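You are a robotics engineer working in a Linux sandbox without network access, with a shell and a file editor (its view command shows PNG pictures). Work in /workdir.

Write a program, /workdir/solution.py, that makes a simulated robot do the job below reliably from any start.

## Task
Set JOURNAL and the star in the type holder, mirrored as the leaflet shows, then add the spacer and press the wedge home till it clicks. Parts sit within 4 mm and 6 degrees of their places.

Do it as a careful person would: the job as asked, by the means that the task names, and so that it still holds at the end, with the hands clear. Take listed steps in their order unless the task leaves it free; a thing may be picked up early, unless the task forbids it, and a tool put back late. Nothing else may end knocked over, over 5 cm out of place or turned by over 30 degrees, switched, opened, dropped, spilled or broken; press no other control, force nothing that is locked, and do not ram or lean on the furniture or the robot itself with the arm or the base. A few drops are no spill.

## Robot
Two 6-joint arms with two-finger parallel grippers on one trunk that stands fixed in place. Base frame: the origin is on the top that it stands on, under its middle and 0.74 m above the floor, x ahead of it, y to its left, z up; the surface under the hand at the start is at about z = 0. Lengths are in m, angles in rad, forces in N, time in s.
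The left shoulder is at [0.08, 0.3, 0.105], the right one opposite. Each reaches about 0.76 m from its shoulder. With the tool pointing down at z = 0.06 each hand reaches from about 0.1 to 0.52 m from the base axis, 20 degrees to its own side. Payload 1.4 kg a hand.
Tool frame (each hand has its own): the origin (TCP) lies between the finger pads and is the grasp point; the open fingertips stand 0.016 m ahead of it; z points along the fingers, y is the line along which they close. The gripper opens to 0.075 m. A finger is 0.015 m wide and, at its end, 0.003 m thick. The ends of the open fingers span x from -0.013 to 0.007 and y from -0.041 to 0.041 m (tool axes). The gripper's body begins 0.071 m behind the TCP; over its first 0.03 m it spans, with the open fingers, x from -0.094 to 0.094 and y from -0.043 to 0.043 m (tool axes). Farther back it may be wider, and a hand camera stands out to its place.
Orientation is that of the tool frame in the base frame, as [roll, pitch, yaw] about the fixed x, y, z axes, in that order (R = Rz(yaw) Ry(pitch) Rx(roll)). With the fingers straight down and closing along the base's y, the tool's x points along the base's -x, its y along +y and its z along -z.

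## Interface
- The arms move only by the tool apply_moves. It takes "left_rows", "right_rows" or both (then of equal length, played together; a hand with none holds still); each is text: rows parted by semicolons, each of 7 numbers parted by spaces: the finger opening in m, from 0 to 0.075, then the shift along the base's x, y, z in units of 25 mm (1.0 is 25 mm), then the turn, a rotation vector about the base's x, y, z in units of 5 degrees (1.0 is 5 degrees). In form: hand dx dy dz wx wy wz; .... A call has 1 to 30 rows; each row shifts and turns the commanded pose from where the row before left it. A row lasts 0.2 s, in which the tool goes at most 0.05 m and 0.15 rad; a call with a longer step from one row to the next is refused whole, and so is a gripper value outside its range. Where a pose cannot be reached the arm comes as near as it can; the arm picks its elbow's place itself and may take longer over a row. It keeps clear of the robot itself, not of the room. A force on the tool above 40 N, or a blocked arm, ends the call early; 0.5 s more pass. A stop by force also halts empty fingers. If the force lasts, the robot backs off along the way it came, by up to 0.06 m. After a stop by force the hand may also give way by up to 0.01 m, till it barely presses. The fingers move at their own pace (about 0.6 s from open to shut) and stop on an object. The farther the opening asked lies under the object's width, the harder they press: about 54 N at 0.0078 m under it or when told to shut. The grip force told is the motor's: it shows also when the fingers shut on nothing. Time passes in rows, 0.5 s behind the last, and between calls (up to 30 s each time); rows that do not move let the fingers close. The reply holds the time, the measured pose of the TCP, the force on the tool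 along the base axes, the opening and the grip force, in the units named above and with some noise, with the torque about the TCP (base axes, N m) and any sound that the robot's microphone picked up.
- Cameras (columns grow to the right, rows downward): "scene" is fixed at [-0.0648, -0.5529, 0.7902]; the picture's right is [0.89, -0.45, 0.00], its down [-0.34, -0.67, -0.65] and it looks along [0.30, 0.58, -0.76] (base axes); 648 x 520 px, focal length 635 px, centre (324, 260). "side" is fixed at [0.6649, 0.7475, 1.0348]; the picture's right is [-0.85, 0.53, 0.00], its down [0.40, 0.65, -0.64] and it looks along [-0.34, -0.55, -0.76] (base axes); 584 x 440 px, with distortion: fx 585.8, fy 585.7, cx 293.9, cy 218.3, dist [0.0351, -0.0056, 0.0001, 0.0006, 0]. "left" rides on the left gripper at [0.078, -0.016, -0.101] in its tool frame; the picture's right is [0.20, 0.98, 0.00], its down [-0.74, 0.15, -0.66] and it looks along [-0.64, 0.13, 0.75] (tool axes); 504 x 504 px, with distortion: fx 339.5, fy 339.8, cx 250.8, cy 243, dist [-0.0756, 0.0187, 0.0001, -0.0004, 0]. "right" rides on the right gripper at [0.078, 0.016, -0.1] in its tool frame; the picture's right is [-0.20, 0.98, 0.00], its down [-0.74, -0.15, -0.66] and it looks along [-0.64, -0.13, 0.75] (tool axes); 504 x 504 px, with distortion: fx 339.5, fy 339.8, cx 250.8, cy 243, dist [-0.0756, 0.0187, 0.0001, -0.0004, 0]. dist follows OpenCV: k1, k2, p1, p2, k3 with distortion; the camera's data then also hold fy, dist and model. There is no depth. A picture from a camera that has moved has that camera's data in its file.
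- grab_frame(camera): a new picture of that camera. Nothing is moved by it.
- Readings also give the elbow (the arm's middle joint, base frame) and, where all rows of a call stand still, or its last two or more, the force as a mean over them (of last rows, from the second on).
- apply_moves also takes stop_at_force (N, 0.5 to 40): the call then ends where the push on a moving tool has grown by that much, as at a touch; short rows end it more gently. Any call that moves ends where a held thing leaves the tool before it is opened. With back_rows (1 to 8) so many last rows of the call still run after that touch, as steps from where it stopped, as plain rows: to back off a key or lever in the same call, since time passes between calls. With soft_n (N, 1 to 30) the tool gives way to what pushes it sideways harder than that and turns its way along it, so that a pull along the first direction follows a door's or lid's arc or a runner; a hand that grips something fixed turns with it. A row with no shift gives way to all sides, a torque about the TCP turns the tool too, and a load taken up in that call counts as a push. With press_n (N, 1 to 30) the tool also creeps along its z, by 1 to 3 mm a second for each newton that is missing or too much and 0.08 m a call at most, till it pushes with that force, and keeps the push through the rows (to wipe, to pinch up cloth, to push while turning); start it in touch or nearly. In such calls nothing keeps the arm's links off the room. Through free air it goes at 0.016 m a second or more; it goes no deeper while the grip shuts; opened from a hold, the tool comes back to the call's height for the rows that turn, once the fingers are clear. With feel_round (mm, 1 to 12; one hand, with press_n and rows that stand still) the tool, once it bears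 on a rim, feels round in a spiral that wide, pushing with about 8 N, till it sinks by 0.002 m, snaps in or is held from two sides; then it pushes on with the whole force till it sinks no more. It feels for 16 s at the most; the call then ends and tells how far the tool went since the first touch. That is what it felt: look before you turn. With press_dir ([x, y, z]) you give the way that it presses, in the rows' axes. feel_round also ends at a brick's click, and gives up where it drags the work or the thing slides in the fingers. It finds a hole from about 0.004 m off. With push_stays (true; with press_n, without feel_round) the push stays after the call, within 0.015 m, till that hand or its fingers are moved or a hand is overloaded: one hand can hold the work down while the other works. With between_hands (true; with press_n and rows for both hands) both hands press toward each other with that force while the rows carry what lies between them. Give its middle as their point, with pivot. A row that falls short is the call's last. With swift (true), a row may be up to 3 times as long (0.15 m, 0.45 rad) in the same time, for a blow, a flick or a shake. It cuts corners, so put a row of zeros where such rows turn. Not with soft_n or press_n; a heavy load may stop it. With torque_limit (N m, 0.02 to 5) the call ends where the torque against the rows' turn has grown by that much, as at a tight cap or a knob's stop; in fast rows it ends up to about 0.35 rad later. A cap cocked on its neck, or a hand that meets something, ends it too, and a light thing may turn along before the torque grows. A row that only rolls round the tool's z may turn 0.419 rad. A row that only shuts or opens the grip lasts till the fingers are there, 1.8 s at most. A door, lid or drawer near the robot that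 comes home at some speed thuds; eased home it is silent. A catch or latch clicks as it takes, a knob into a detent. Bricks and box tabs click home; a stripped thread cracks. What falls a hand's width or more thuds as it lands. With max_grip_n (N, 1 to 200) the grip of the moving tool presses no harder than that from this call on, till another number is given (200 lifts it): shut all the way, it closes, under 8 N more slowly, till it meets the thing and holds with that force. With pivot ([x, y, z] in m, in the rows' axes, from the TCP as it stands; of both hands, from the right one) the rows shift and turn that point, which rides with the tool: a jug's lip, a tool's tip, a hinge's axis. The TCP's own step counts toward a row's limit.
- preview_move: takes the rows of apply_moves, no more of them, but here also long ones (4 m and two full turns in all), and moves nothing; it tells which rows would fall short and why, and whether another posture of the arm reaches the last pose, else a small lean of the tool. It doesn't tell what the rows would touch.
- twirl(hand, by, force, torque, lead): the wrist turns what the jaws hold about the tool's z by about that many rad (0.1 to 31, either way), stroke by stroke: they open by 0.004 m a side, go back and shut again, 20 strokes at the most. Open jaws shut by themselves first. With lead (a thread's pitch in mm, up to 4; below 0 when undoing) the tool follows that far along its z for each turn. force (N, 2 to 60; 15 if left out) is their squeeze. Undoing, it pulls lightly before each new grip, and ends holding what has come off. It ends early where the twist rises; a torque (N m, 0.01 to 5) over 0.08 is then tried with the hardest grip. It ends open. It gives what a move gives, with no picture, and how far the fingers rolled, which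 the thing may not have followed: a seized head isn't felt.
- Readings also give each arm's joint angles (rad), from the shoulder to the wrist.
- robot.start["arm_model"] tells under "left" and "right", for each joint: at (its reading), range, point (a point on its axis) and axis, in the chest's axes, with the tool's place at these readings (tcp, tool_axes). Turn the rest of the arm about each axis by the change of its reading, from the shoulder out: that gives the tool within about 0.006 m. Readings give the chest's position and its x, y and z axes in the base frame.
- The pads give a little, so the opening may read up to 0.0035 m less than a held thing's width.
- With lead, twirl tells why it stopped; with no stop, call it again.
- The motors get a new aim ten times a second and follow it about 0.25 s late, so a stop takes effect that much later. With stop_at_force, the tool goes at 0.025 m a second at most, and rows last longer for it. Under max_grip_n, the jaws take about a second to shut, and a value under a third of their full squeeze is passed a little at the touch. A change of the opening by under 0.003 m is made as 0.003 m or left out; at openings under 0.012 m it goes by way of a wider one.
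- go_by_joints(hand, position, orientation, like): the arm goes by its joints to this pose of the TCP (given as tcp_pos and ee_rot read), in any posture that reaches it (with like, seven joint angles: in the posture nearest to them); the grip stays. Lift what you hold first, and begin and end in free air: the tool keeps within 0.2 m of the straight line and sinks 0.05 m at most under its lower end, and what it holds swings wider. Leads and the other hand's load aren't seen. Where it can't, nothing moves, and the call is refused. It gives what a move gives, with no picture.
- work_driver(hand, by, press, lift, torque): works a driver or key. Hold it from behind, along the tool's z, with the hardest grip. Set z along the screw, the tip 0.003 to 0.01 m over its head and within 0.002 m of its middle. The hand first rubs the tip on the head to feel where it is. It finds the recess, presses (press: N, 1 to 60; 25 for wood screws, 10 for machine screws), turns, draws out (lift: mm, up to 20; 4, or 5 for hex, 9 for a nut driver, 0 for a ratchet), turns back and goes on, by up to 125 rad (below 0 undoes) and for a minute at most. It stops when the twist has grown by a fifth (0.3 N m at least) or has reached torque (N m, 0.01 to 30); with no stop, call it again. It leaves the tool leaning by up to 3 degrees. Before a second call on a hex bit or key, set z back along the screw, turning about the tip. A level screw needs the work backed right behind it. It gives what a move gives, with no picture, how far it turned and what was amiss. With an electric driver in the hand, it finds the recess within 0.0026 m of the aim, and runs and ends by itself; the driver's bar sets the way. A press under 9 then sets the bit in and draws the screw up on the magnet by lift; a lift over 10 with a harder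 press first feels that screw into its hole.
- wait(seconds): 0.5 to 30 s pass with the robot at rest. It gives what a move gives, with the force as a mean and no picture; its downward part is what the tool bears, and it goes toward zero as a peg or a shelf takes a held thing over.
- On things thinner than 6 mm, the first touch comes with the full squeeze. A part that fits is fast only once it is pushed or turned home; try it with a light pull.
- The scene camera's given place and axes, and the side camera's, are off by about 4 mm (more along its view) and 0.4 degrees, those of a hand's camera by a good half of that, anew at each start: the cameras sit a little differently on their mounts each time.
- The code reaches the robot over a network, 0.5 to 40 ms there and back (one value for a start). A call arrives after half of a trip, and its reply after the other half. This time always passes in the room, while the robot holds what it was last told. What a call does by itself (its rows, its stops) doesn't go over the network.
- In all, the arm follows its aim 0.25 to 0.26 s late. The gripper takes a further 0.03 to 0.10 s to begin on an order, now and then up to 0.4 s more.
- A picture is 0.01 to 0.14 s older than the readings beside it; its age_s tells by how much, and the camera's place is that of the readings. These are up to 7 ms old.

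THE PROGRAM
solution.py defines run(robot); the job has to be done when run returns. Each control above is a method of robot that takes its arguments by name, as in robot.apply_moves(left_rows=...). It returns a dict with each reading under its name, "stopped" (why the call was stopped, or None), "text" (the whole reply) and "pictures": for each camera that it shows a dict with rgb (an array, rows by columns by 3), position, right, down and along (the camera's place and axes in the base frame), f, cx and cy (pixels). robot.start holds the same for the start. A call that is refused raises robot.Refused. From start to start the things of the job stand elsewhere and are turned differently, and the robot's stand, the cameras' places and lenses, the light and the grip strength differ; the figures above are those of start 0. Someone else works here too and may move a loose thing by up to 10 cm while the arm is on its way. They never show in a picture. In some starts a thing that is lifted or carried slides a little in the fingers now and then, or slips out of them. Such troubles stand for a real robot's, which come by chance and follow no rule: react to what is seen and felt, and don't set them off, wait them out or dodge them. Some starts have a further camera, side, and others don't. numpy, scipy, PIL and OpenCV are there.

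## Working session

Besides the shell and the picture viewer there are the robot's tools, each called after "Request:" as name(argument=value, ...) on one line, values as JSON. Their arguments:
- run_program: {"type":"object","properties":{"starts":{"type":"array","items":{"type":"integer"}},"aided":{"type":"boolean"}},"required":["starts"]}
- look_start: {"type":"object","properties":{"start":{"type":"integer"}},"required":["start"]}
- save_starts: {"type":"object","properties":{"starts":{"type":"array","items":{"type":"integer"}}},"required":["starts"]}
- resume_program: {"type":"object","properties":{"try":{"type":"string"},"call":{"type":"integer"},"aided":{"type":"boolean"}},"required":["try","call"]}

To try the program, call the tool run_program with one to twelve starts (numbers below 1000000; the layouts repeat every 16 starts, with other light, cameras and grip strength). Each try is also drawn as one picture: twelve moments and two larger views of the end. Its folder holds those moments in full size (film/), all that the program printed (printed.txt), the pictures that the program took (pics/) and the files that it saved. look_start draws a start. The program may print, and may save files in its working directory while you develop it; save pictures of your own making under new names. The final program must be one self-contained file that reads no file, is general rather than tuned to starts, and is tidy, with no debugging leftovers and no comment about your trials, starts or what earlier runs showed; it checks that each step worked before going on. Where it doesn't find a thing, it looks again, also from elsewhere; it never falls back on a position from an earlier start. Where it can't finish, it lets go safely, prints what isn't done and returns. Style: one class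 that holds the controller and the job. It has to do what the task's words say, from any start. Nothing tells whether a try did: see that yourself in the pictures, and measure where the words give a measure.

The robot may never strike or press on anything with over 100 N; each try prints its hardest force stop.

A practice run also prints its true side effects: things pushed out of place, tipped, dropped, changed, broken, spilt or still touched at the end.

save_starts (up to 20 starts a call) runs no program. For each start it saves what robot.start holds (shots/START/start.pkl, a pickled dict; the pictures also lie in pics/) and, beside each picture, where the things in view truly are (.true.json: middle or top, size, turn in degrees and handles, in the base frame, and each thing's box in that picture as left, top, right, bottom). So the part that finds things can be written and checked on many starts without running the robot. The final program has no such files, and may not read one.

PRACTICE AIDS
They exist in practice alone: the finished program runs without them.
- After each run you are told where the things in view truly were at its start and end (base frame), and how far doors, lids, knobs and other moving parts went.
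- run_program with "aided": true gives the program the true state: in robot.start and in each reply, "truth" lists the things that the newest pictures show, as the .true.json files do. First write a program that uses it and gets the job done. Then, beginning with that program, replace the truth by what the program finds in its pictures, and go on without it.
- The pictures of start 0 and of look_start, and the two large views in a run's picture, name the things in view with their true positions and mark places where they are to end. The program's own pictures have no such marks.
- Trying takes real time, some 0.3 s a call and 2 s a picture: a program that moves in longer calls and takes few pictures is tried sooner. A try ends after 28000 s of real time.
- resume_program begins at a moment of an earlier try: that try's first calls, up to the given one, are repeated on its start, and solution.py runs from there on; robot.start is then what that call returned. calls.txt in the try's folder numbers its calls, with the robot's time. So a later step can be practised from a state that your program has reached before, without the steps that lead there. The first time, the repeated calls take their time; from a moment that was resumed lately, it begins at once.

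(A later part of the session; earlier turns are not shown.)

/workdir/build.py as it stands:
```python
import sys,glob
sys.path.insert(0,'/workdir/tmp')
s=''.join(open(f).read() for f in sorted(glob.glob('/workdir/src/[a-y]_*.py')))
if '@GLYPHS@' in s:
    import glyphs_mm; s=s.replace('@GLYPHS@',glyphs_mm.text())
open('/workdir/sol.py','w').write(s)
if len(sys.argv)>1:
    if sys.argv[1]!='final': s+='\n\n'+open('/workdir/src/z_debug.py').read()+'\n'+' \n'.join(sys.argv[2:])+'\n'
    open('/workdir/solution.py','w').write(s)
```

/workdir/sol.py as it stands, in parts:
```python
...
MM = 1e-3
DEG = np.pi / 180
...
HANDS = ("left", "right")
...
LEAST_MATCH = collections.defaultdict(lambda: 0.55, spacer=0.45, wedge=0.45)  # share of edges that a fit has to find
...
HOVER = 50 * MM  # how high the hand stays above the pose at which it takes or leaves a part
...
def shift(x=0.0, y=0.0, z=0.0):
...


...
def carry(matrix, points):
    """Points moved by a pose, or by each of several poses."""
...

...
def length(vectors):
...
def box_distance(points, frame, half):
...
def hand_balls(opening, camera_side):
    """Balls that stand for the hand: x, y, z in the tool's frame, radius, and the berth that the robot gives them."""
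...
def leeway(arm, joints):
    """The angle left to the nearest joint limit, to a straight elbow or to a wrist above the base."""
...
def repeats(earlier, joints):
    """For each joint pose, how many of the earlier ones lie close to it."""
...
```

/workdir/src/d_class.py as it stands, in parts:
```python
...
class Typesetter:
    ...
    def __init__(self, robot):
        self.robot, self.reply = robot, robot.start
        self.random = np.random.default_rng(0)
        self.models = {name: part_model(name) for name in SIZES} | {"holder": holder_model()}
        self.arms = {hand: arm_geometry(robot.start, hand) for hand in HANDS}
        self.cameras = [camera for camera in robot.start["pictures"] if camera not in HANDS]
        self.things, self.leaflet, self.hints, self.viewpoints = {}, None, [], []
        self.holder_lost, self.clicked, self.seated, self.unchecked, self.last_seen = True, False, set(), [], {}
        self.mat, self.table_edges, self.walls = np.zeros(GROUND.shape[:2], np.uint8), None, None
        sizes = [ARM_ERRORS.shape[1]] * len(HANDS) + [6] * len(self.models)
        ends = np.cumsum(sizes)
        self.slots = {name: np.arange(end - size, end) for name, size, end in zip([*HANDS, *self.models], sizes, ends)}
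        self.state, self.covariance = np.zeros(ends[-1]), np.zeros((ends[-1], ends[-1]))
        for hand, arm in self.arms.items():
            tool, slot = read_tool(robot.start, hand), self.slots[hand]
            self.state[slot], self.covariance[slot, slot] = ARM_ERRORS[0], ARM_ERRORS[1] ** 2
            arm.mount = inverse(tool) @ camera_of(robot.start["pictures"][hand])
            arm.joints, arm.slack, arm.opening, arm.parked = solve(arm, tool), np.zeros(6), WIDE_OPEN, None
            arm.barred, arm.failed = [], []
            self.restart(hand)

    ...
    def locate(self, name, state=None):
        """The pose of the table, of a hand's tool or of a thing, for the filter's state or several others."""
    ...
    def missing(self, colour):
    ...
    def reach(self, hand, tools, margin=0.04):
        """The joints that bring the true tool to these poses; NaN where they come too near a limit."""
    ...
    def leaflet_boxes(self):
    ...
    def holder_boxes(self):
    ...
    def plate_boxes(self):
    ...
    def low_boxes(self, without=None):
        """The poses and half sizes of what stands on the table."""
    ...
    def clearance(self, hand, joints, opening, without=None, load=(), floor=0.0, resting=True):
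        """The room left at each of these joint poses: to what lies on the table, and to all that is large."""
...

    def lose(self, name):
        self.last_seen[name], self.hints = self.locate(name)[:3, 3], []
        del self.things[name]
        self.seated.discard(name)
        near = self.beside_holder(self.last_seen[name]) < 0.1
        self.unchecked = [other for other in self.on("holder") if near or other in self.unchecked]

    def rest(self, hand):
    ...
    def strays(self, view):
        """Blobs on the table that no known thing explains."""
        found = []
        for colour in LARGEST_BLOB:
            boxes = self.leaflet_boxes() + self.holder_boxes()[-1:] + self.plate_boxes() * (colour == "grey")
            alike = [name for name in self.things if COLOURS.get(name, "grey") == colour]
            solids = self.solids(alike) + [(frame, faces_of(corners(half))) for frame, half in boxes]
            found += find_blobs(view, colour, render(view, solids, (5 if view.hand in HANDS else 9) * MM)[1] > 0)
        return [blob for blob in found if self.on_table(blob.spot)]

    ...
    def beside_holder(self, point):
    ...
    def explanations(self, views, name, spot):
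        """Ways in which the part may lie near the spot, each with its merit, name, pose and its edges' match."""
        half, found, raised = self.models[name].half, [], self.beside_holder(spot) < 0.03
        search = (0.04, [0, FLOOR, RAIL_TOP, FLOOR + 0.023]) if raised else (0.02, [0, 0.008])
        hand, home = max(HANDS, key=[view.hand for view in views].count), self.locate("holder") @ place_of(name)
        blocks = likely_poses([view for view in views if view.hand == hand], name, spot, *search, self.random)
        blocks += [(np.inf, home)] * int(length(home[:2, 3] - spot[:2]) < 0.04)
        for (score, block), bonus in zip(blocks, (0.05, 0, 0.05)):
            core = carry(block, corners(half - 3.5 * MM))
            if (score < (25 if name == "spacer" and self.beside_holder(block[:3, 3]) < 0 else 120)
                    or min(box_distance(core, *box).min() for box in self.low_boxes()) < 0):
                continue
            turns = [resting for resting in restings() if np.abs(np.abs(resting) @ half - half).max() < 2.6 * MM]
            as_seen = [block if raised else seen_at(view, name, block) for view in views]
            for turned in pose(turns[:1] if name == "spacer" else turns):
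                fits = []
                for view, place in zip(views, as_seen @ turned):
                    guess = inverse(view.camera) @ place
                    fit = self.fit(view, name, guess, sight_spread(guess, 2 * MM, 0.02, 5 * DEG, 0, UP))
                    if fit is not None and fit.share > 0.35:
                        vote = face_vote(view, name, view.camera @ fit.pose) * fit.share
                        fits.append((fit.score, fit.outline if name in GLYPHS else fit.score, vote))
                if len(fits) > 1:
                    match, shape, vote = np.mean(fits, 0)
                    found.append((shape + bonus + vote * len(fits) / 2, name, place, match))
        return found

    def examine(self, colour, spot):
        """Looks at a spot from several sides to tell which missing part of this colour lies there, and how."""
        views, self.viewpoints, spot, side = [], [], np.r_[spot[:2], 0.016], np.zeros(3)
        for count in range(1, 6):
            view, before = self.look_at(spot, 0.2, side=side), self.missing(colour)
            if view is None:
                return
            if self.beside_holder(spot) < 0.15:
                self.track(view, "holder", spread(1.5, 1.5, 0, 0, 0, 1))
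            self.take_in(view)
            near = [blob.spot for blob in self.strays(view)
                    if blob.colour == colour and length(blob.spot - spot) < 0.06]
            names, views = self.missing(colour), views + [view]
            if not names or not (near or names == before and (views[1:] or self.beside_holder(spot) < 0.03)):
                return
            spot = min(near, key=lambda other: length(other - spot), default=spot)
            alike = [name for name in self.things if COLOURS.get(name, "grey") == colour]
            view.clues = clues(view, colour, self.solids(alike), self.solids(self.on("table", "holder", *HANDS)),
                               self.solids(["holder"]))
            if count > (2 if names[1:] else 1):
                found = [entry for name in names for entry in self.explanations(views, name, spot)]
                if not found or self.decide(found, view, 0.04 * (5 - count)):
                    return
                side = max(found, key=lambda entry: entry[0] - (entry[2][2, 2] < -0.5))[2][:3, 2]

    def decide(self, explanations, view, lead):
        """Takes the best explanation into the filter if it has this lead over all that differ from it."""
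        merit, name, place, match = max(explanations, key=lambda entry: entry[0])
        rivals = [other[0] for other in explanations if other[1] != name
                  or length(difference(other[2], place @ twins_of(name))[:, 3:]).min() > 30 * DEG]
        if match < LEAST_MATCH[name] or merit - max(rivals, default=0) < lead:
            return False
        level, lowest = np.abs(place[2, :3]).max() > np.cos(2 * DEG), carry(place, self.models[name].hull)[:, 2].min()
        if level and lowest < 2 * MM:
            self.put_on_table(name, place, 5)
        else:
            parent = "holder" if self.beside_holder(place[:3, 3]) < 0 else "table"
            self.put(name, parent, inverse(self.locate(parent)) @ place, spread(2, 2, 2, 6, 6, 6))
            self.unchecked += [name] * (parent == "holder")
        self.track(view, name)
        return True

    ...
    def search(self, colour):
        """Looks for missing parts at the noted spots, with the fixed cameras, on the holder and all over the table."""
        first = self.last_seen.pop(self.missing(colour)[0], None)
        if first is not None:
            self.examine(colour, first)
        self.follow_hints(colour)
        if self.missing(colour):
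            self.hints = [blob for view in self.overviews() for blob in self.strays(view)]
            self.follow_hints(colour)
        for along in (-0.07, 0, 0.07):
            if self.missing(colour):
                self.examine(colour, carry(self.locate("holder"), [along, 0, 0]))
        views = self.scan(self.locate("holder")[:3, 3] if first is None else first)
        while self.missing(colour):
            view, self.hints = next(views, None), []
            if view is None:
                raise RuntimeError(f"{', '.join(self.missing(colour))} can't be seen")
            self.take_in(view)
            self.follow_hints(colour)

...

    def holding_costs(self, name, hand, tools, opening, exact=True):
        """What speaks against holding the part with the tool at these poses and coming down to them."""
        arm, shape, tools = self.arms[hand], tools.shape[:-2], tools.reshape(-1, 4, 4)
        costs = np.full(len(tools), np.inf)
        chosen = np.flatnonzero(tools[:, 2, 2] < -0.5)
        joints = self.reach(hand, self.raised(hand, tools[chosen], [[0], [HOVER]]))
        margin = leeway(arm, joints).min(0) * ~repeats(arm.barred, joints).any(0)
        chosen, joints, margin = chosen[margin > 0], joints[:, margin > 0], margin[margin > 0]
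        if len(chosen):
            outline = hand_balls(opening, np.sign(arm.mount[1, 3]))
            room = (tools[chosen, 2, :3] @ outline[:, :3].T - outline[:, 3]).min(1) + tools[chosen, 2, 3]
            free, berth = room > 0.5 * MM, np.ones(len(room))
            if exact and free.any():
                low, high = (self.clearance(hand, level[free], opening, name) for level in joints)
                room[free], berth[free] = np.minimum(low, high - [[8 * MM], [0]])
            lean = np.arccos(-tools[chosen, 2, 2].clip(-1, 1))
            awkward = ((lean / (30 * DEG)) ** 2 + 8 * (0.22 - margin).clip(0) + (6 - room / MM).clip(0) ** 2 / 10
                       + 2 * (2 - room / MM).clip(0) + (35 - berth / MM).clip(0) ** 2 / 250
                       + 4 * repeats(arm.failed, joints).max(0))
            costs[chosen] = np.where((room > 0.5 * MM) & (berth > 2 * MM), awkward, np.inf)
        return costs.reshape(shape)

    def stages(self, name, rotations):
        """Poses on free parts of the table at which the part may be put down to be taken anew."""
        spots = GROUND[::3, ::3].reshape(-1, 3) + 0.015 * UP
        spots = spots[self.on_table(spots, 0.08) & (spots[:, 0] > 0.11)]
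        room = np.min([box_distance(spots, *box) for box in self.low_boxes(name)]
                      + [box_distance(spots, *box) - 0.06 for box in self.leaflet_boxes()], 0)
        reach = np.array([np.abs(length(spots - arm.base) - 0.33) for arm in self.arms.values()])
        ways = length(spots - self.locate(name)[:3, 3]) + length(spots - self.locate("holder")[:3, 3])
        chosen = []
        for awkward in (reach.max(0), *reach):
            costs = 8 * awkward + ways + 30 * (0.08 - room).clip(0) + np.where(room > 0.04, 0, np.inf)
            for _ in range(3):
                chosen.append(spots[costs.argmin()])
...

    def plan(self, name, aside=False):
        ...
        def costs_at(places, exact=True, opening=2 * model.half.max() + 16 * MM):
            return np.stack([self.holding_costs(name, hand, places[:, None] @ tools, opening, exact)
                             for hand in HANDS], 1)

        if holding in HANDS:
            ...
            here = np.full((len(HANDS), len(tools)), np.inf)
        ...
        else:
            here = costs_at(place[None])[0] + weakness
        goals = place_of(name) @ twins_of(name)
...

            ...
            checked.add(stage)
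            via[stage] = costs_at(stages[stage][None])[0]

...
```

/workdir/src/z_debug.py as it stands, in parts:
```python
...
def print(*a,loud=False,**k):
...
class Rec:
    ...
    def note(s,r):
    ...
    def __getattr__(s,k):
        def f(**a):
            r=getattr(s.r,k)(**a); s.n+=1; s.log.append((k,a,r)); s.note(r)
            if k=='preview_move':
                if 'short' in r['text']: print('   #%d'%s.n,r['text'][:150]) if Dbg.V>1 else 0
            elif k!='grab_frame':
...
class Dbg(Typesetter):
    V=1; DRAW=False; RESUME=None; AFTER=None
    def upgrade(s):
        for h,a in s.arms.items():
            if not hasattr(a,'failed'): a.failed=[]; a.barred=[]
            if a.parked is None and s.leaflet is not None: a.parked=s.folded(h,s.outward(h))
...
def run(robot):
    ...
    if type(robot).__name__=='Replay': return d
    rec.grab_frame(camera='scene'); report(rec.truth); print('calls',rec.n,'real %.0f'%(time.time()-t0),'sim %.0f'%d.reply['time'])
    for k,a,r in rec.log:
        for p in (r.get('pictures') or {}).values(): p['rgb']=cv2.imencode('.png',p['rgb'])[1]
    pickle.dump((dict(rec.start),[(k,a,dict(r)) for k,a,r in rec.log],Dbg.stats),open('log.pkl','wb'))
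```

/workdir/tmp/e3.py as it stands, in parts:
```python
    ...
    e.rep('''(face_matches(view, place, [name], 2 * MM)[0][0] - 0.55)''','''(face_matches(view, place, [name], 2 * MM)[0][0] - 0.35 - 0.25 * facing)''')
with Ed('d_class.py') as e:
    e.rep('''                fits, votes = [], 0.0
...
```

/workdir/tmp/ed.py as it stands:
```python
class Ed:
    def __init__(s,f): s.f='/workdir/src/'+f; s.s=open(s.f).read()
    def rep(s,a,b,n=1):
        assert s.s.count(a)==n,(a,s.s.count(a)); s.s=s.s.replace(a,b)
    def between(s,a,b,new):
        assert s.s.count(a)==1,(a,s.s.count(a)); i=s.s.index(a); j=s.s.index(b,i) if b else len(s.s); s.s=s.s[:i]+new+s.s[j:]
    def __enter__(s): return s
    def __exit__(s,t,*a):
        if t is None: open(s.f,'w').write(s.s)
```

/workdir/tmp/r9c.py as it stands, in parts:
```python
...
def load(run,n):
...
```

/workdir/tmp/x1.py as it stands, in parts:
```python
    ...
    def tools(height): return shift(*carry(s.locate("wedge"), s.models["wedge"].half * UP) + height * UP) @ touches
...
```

```bash
cd /workdir/tmp && cat > e4.py <<'EOF'
from ed import Ed
with Ed('d_class.py') as e:
    e.between('''    def holding_costs(''','''    def stages(''','''    def holding_costs(self, name, hand, tools, opening, exact=True):
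        """What speaks against holding the part with the tool at these poses and coming down to them."""
        arm, costs = self.arms[hand], np.full(len(tools), np.inf, "f4")
        outline, chosen = hand_balls(opening, np.sign(arm.mount[1, 3])), np.flatnonzero(tools[:, 2, 2] < -0.5)
        room = (tools[chosen, 2, :3] @ outline[:, :3].T - outline[:, 3]).min(1) + tools[chosen, 2, 3]
        chosen, room = chosen[room > 0.5 * MM], room[room > 0.5 * MM]
        joints = self.reach(hand, self.raised(hand, tools[chosen], [[0], [HOVER]] if exact else [[0]]))
        margin, berth = leeway(arm, joints).min(0) * ~repeats(arm.barred, joints).any(0), np.ones(len(chosen))
        if exact and np.any(margin > 0):
            low, high = (self.clearance(hand, level[margin > 0], opening, name) for level in joints)
            room[margin > 0], berth[margin > 0] = np.minimum(low, high - [[8 * MM], [0]])
        lean = np.arccos(-tools[chosen, 2, 2].clip(-1, 1))
        awkward = ((lean / (30 * DEG)) ** 2 + 8 * (0.22 - margin).clip(0) + 4 * repeats(arm.failed, joints).max(0)
                   + (6 - room / MM).clip(0) ** 2 / 10 + 2 * (2 - room / MM).clip(0) + (35 - berth / MM).clip(0) ** 2 / 250)
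        costs[chosen] = np.where((margin > 0) & (room > 0.5 * MM) & (berth > 2 * MM), awkward, np.inf)
        return costs

''')
    e.rep('''            return np.stack([self.holding_costs(name, hand, places[:, None] @ tools, opening, exact)
                             for hand in HANDS], 1)
''','''            return np.array([[self.holding_costs(name, hand, poses, opening, exact) for hand in HANDS]
                             for poses in (where @ tools for where in places)])
''')
    e.rep('''            here = costs_at(place[None])[0] + weakness''','''            here = costs_at([place])[0] + weakness''')
    e.rep('''costs_at(stages[stage][None])[0]''','''costs_at([stages[stage]])[0]''')
    # spacer guards
    e.rep('''        self.holder_lost, self.clicked, self.seated, self.unchecked, self.last_seen = True, False, set(), [], {}
''','''        self.holder_lost, self.clicked, self.seated, self.unchecked = True, False, set(), []
        self.last_seen, self.ghosts = {}, collections.defaultdict(list)
''')
    e.rep('''            boxes = self.leaflet_boxes() + self.holder_boxes()[-1:] + self.plate_boxes() * (colour == "grey")
''','''            boxes = self.leaflet_boxes() + self.holder_boxes()[-1:]
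            if colour == "grey":
                boxes += self.plate_boxes() + [(self.leaflet @ shift(0, 0.09, 0), np.array([0.225, 0.1, 0.03]))]
''')
    e.rep('''        half, found, raised = self.models[name].half, [], self.beside_holder(spot) < 0.03
''','''        half, found = self.models[name].half, []
        raised = name in self.last_seen and self.beside_holder(spot) < 0.03
''')
    e.rep('''        blocks += [(np.inf, home)] * int(length(home[:2, 3] - spot[:2]) < 0.04)''','''        blocks += [(np.inf, home)] * int(raised and length(home[:2, 3] - spot[:2]) < 0.04)''')
    e.rep('''                    or min(box_distance(core, *box).min() for box in self.low_boxes()) < 0):''','''                    or min(box_distance(core, *box).min() for box in self.low_boxes()) < 0
                    or any(length(block[:3, 3] - ghost) < 12 * MM for ghost in self.ghosts[name])):''')
    e.rep('''        if match < LEAST_MATCH[name] or merit - max(rivals, default=0) < lead:
            return False
        level, lowest''','''        least = LEAST_MATCH[name] if self.beside_holder(place[:3, 3]) < 0.01 else 0.56
        if match < least or merit - max(rivals, default=0) < lead:
            return False
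        level, lowest''')
    e.rep('''        first = self.last_seen.pop(self.missing(colour)[0], None)
''','''        first = self.last_seen.get(self.missing(colour)[0])
''')
    e.rep('''            if self.missing(colour):
                self.examine(colour, carry(self.locate("holder"), [along, 0, 0]))''','''            if set(self.missing(colour)) & set(self.last_seen):
                self.examine(colour, carry(self.locate("holder"), [along, 0, 0]))''')
    e.rep('''            if view is None:
                raise RuntimeError(f"{', '.join''','''            if view is None:
                self.ghosts.clear()
                raise RuntimeError(f"{', '.join''')
    e.rep('''    def lose(self, name):
        self.last_seen[name], self.hints = self.locate(name)[:3, 3], []
''','''    def lose(self, name):
        """Forgets where the part is. A spot at which this happens twice is likely to hold a mere look-alike."""
        spot = self.locate(name)[:3, 3]
        if length(spot - self.last_seen.get(name, np.inf)) < 12 * MM:
            self.ghosts[name].append(spot)
        self.last_seen[name], self.hints = spot, []
''')
    e.rep('''self.beside_holder(self.last_seen[name]) < 0.1''','''self.beside_holder(spot) < 0.1''')
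with Ed('z_debug.py') as e:
    e.rep('''    def upgrade(s):
''','''    def upgrade(s):
        if not hasattr(s,'ghosts'): s.ghosts=collections.defaultdict(list)
''')
    e.rep('''print('   #%d'%s.n,r['text'][:150]) if Dbg.V>1 else 0''','''print('   #%d'%s.n,r['text'][:400].replace('\\n',' ')) if Dbg.V>1 or ';' in str(a) else 0''')
    e.rep('''r=getattr(s.r,k)(**a); s.n+=1; s.log.append((k,a,r)); s.note(r)''','''r=getattr(s.r,k)(**a); s.n+=1; s.note(r)
            s.log.append((k,a,dict(r,pictures={c:dict(p,rgb=cv2.imencode('.png',p['rgb'])[1]) for c,p in r['pictures'].items()}) if r.get('pictures') and type(s.r).__name__ not in('Fake','Replay') else r))''')
    e.rep('''    for k,a,r in rec.log:
        for p in (r.get('pictures') or {}).values(): p['rgb']=cv2.imencode('.png',p['rgb'])[1]
''','')
    e.rep(''''sim %.0f'%d.reply['time'])''',''''sim %.0f'%d.reply['time'],'MB %d'%(__import__('resource').getrusage(0).ru_maxrss/1e3))''')
EOF
python3 e4.py; cd ..; python3 build.py; python3 tmp/r9c.py; python3 build.py dbg "Dbg.V=1" "Dbg.RESUME=('025_start9',469)"
```

```text
[[-0.38  0.92  0.    0.02]
 [ 0.92  0.38 -0.   -0.14]
 [-0.    0.   -1.    0.01]
 [ 0.    0.    0.    1.  ]]
{'J': 9788, 'O': 11128, 'U': 10760, 'R': 10604, 'N': 10880, 'A': 11224, 'L': 10176, 'star': 11376, 'spacer': 8504, 'wedge': 11000}
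96.136 MB
#0 t428 plan spacer right table lean 0 -> -0  tip [ 0. -4.  1.] camside 1.0 [0.15 0.02] 12.1s 0
12.135982990264893 288.296 MB
#0 t428 plan wedge left table lean -39 -> 51  tip [ 1.7  0.  -3.7] camside -0.6 [ 0.18 -0.1 ] 10.2s 0
288.296 MB
```

Request:
resume_program(try="025_start9", call=469, aided=true)

```text
start 9: the program ran to its end; ended at 591 s after 1662 calls; force stops 0; side effects: none; picture: runs/026_start9/film.png
truly, at the start (base frame, m): type holder middle [0.282, 0.148, 0.012], turned -145.0 degrees; brass letter middle [-0.08, 0.038, 0.012], turned 60.0 degrees; brass letter middle [0.143, -0.192, 0.012], turned 100.0 degrees; brass letter middle [0.304, 0.505, 0.012], turned -67.0 degrees; brass letter middle [0.124, -0.028, 0.012], turned -120.0 degrees; brass letter middle [0.412, 0.521, 0.012], turned -147.0 degrees; brass letter middle [0.445, 0.34, 0.012], turned 13.0 degrees; brass letter middle [0.576, 0.297, 0.012], turned -35.0 degrees; brass star middle [0.488, 0.232, 0.012], turned 54.0 degrees; silver spacer middle [0.023, -0.15, 0.01], turned -70.0 degrees; red wedge middle [0.193, -0.091, 0.008], turned -137.0 degrees; leaflet middle [0.57, 0.043, 0.133], turned -128.0 degrees
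truly, at the end (base frame, m): type holder middle [0.282, 0.148, 0.012], turned -145.0 degrees; brass letter middle [0.175, 0.144, 0.026], turned -145.0 degrees; brass letter middle [0.19, 0.155, 0.026], turned 35.0 degrees; brass letter middle [0.207, 0.167, 0.026], turned -145.0 degrees; brass letter middle [0.223, 0.179, 0.026], turned -145.0 degrees; brass letter middle [0.24, 0.19, 0.026], turned -145.0 degrees; brass letter middle [0.258, 0.203, 0.026], turned -145.0 degrees; brass letter middle [0.274, 0.214, 0.026], turned -145.0 degrees; brass star middle [0.291, 0.227, 0.026], turned -145.0 degrees; silver spacer middle [0.023, -0.15, 0.01], turned -70.0 degrees; red wedge middle [0.193, -0.091, 0.008], turned -137.0 degrees
Trouble (set spacer): the right arm finds no free way
Trouble (set spacer): the left arm finds no free way
Trouble (set spacer): the right arm finds no free way
Trouble (set spacer): the left arm finds no free way
Trouble (set spacer): the right arm finds no free way
Trouble (set spacer): the right arm finds no free way
Trouble (set spacer): the right arm finds no free way
Trouble (set spacer): the left arm finds no free way
Trouble (set spacer): the right arm finds no free way
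Trouble (set spacer): the left arm finds no free way
Not done: set spacer; set wedge
TRUTH J [0, 1, 0] y0 t0 | O [1, 0, 0] y-180 t0 | U [1, 0, 0] y0 t0 | R [1, 0, 0] y0 t0 | N [1, 1, 0] y0 t0 | A [2, 0, 0] y0 t0 | L [3, 0, 0] y0 t0 | star [2, -1, 0] y0 t0 | spacer [457, 155, -14] y75 t0 | wedge [299, 204, -21] y8 t90
calls 2131 real 388 sim 591 MB 398
```

```bash
cd /workdir && cut -c1-460 runs/026_start9/v.txt | head -40; cat > tmp/pv2.py <<'EOF'
import sys,pickle,glob,re,collections
st,log,_=pickle.load(open(glob.glob(f'/workdir/runs/{sys.argv[1]}*')[0]+'/log.pkl','rb'))
c=collections.Counter(re.sub(r'[\d.]+','#',r['text'])[:260] for k,a,r in log if k=='preview_move')
for t,n in c.most_common(): print(n,t.replace('\n',' '))
EOF
python3 tmp/pv2.py 026_start9
```

```text
#591 t428 plan spacer right table lean 15 -> 15  tip [ 0.  -3.6  2. ] camside 0.9 [0.15 0.02] 34.4s 122
   #594 right hand would fall short: row 27, 30 (row 27: the arm would meet the robot's body; short by 0.005 m and 0.0 rad; no clear posture reaches the last pose from here; it does with the tool turned by [-0.227, 0.105, -0.052] rad about the base axes)
Trouble (set spacer): the right arm finds no free way
#594 t446 -- end set spacer from 469
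#752 t446 plan spacer left table lean -15 -> -15  tip [ 0.  -0.3  1. ] camside 0.9 [0.15 0.02] 34.9s 158
   #753 left hand would fall short: row 30 (row 30: the arm would meet the robot's body; short by 0.004 m and 0.0 rad; no clear posture reaches the last pose from here; it does with the tool turned by [-0.227, -0.087, 0.087] rad about the base axes)
Trouble (set spacer): the left arm finds no free way
#753 t446 -- end set spacer from 594
#948 t446 plan spacer right table lean -22 -> -22  tip [ 0.  -4.1 -0.6] camside 0.7 [0.15 0.02] 41.0s 195
   #949 right hand would fall short: row 30 (row 30: the arm would meet the robot's body; short by 0.005 m and 0.0 rad; no clear posture reaches the last pose from here; it does with the tool turned by [-0.227, -0.087, 0.105] rad about the base axes)
Trouble (set spacer): the right arm finds no free way
#949 t446 -- end set spacer from 753
#1031 t446 plan spacer left table lean -22 -> -22  tip [ 0.  -4.1 -0.6] camside 0.9 [0.15 0.02] 24.2s 82
   #1032 left hand would fall short: row 30 (row 30: the arm would meet the robot's body; short by 0.004 m and 0.0 rad; no clear posture reaches the last pose from here; it does with the tool turned by [-0.209, -0.087, 0.122] rad about the base axes)
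Trouble (set spacer): the left arm finds no free way
#1032 t446 -- end set spacer from 949
#1138 t446 plan spacer right table lean 23 -> 22  tip [0.  0.4 0.9] camside 0.9 [0.15 0.02] 31.0s 106
   #1139 right hand would fall short: row 27, 30 (row 27: the arm would meet the robot's body; short by 0.005 m and 0.0 rad; no clear posture reaches the last pose from here; it does with the tool turned by [-0.227, -0.087, -0.105] rad about the base axes)
Trouble (set spacer): the right arm finds no free way
#1139 t446 -- end set spacer from 1032
#1269 t446 plan spacer right table lean -30 -> -30  tip [ 0.   4.  -1.1] camside 0.2 [0.18 0.02] 30.6s 130
   #1270 right hand would fall short: row 27 (row 27: the arm would meet the robot's body; short by 0.005 m and 0.0 rad; no clear posture reaches the last pose from here; it does with the tool turned by [0.087, -0.244, 0.0] rad about the base axes)
Trouble (set spacer): the right arm finds no free way
#1270 t446 -- end set spacer from 1139
#1316 t446 plan spacer right table lean -30 -> -30  tip [ 0.  -4.  -1.1] camside 0.2 [0.18 0.02] 23.2s 46
   #1317 right hand would fall short: row 30 (row 30: the arm would meet the robot's body; short by 0.005 m and 0.0 rad; no clear posture reaches the last pose from here; it does with the tool turned by [-0.209, -0.07, 0.14] rad about the base axes)
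Trouble (set spacer): the right arm finds no free way
#1317 t446 -- end set spacer from 1270
#1389 t446 plan spacer left table lean -30 -> -30  tip [ 0.  -4.  -1.1] camside 0.8 [0.15 0.02] 24.1s 72
   #1390 left hand would fall short: row 30 (row 30: the arm would meet the robot's body; short by 0.005 m and 0.0 rad; no clear posture reaches the last pose from here; it does with the tool turned by [-0.192, -0.087, 0.14] rad about the base axes)
Trouble (set spacer): the left arm finds no free way
#1390 t446 -- end set spacer from 1317
#1956 t446 plan spacer right table lean 30 -> 30  tip [0.  0.5 0.9] camside -0.2 [ 0.24 -0.01] 97.5s 566
   #1957 right hand would fall short: row 27, 30 (row 27: the arm would meet the robot's body; short by 0.003 m and 0.0 rad; no clear posture reaches the last pose from here; it does with the tool turned by [-0.209, -0.07, -0.122] rad about the base axes)
Trouble (set spacer): the right arm finds no free way
#1957 t446 -- end set spacer from 1390
#2125 t446 plan spacer left table lean -7 -> -7  tip [0.  3.8 1.5] camside 1.0 [0.15 0.02] 41.5s 168
   #2126 left hand would fall short: row 30 (row 30: the arm would meet the robot's body; short by 0.005 m and 0.0 rad; no clear posture reaches the last pose from here; it does with the tool turned by [-0.244, -0.105, 0.052] rad about the base axes)
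Trouble (set spacer): the left arm finds no free way
#2126 t446 -- end set spacer from 1957
641 right hand would fall short: row # (row #: the arm would meet the robot's body; short by # m and # rad; another posture of the arm reaches the last pose)
268 left hand would fall short: row # (row #: joint # at its end (# is at the shoulder); short by # m and # rad; another posture of the arm reaches the last pose)
232 right hand would fall short: row # (row #: joint # at its end (# is at the shoulder); short by # m and # rad; another posture of the arm reaches the last pose)
110 right hand would fall short: row # (row #: the arm would meet the robot's body; short by # m and # rad; no clear posture reaches the last pose from here; it does with the tool turned by [-#, #, -#] rad about the base axes)
98 left hand would fall short: row # (row #: the arm would meet the robot's body; short by # m and # rad; another posture of the arm reaches the last pose)
69 right hand would fall short: row # (row #: the arm would meet the robot's body; short by # m and # rad; no clear posture reaches the last pose from here; it does with the tool turned by [#, #, #] rad about the base axes)
52 left hand would fall short: row # (row #: the arm would meet the robot's body; short by # m and # rad; no clear posture reaches the last pose from here; it does with the tool turned by [#, #, #] rad about the base axes)
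46 right hand would fall short: row # (row #: the arm would meet the robot's body; short by # m and # rad; no clear posture reaches the last pose from here; it does with the tool turned by [-#, #, #] rad about the base axes)
33 right hand would fall short: row # (row #: the arm would meet the robot's body; short by # m and # rad; no clear posture reaches the last pose from here)
28 every row is in reach
27 left hand would fall short: row # (row #: the arm would meet the robot's body; short by # m and # rad; no clear posture reaches the last pose from here; it does with the tool turned by [-#, #, -#] rad about the base axes)
14 left hand would fall short: row # (row #: the arm would meet the robot's body; short by # m and # rad; no clear posture reaches the last pose from here; it does with the tool turned by [#, #, -#] rad about the base axes)
14 left hand would fall short: row # (row #: the arm would meet the robot's body; short by # m and # rad; no clear posture reaches the last pose from here)
9 right hand would fall short: row # (row #: the arm would meet the robot's body; short by # m and # rad; no clear posture reaches the last pose from here; it does with the tool turned by [-#, -#, #] rad about the base axes)
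6 left hand would fall short: row # (row #: the arm would meet the robot's body; short by # m and # rad; no clear posture reaches the last pose from here; it does with the tool turned by [-#, #, #] rad about the base axes)
4 left hand would fall short: row # (row #: the arm would meet the robot's body; short by # m and # rad; no clear posture reaches the last pose from here; it does with the tool turned by [-#, -#, #] rad about the base axes)
3 right hand would fall short: row # (row #: the arm would meet the robot's body; short by # m and # rad; no clear posture reaches the last pose from here; it does with the tool turned by [#, -#, #] rad about the base axes)
2 right hand would fall short: row #, # (row #: the arm would meet the robot's body; short by # m and # rad; no clear posture reaches the last pose from here; it does with the tool turned by [-#, -#, -#] rad about the base axes)
1 right hand would fall short: row # (row #: the arm would meet the robot's body; short by # m and # rad; no clear posture reaches the last pose from here; it does with the tool turned by [-#, -#, -#] rad about the base axes)
1 right hand would fall short: row #, # (row #: the arm would meet the robot's body; short by # m and # rad; no clear posture reaches the last pose from here; it does with the tool turned by [-#, #, -#] rad about the base axes)
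```

```bash
cd /workdir && wc -l src/*.py && cat build.py
```

```text
   516 src/a_head.py
   145 src/b_find.py
   143 src/c_arm.py
  1044 src/d_class.py
   133 src/z_debug.py
  1981 total
import sys,glob
sys.path.insert(0,'/workdir/tmp')
s=''.join(open(f).read() for f in sorted(glob.glob('/workdir/src/[a-y]_*.py')))
if '@GLYPHS@' in s:
    import glyphs_mm; s=s.replace('@GLYPHS@',glyphs_mm.text())
open('/workdir/sol.py','w').write(s)
if len(sys.argv)>1:
    if sys.argv[1]!='final': s+='\n\n'+open('/workdir/src/z_debug.py').read()+'\n'+' \n'.join(sys.argv[2:])+'\n'
    open('/workdir/solution.py','w').write(s)
```

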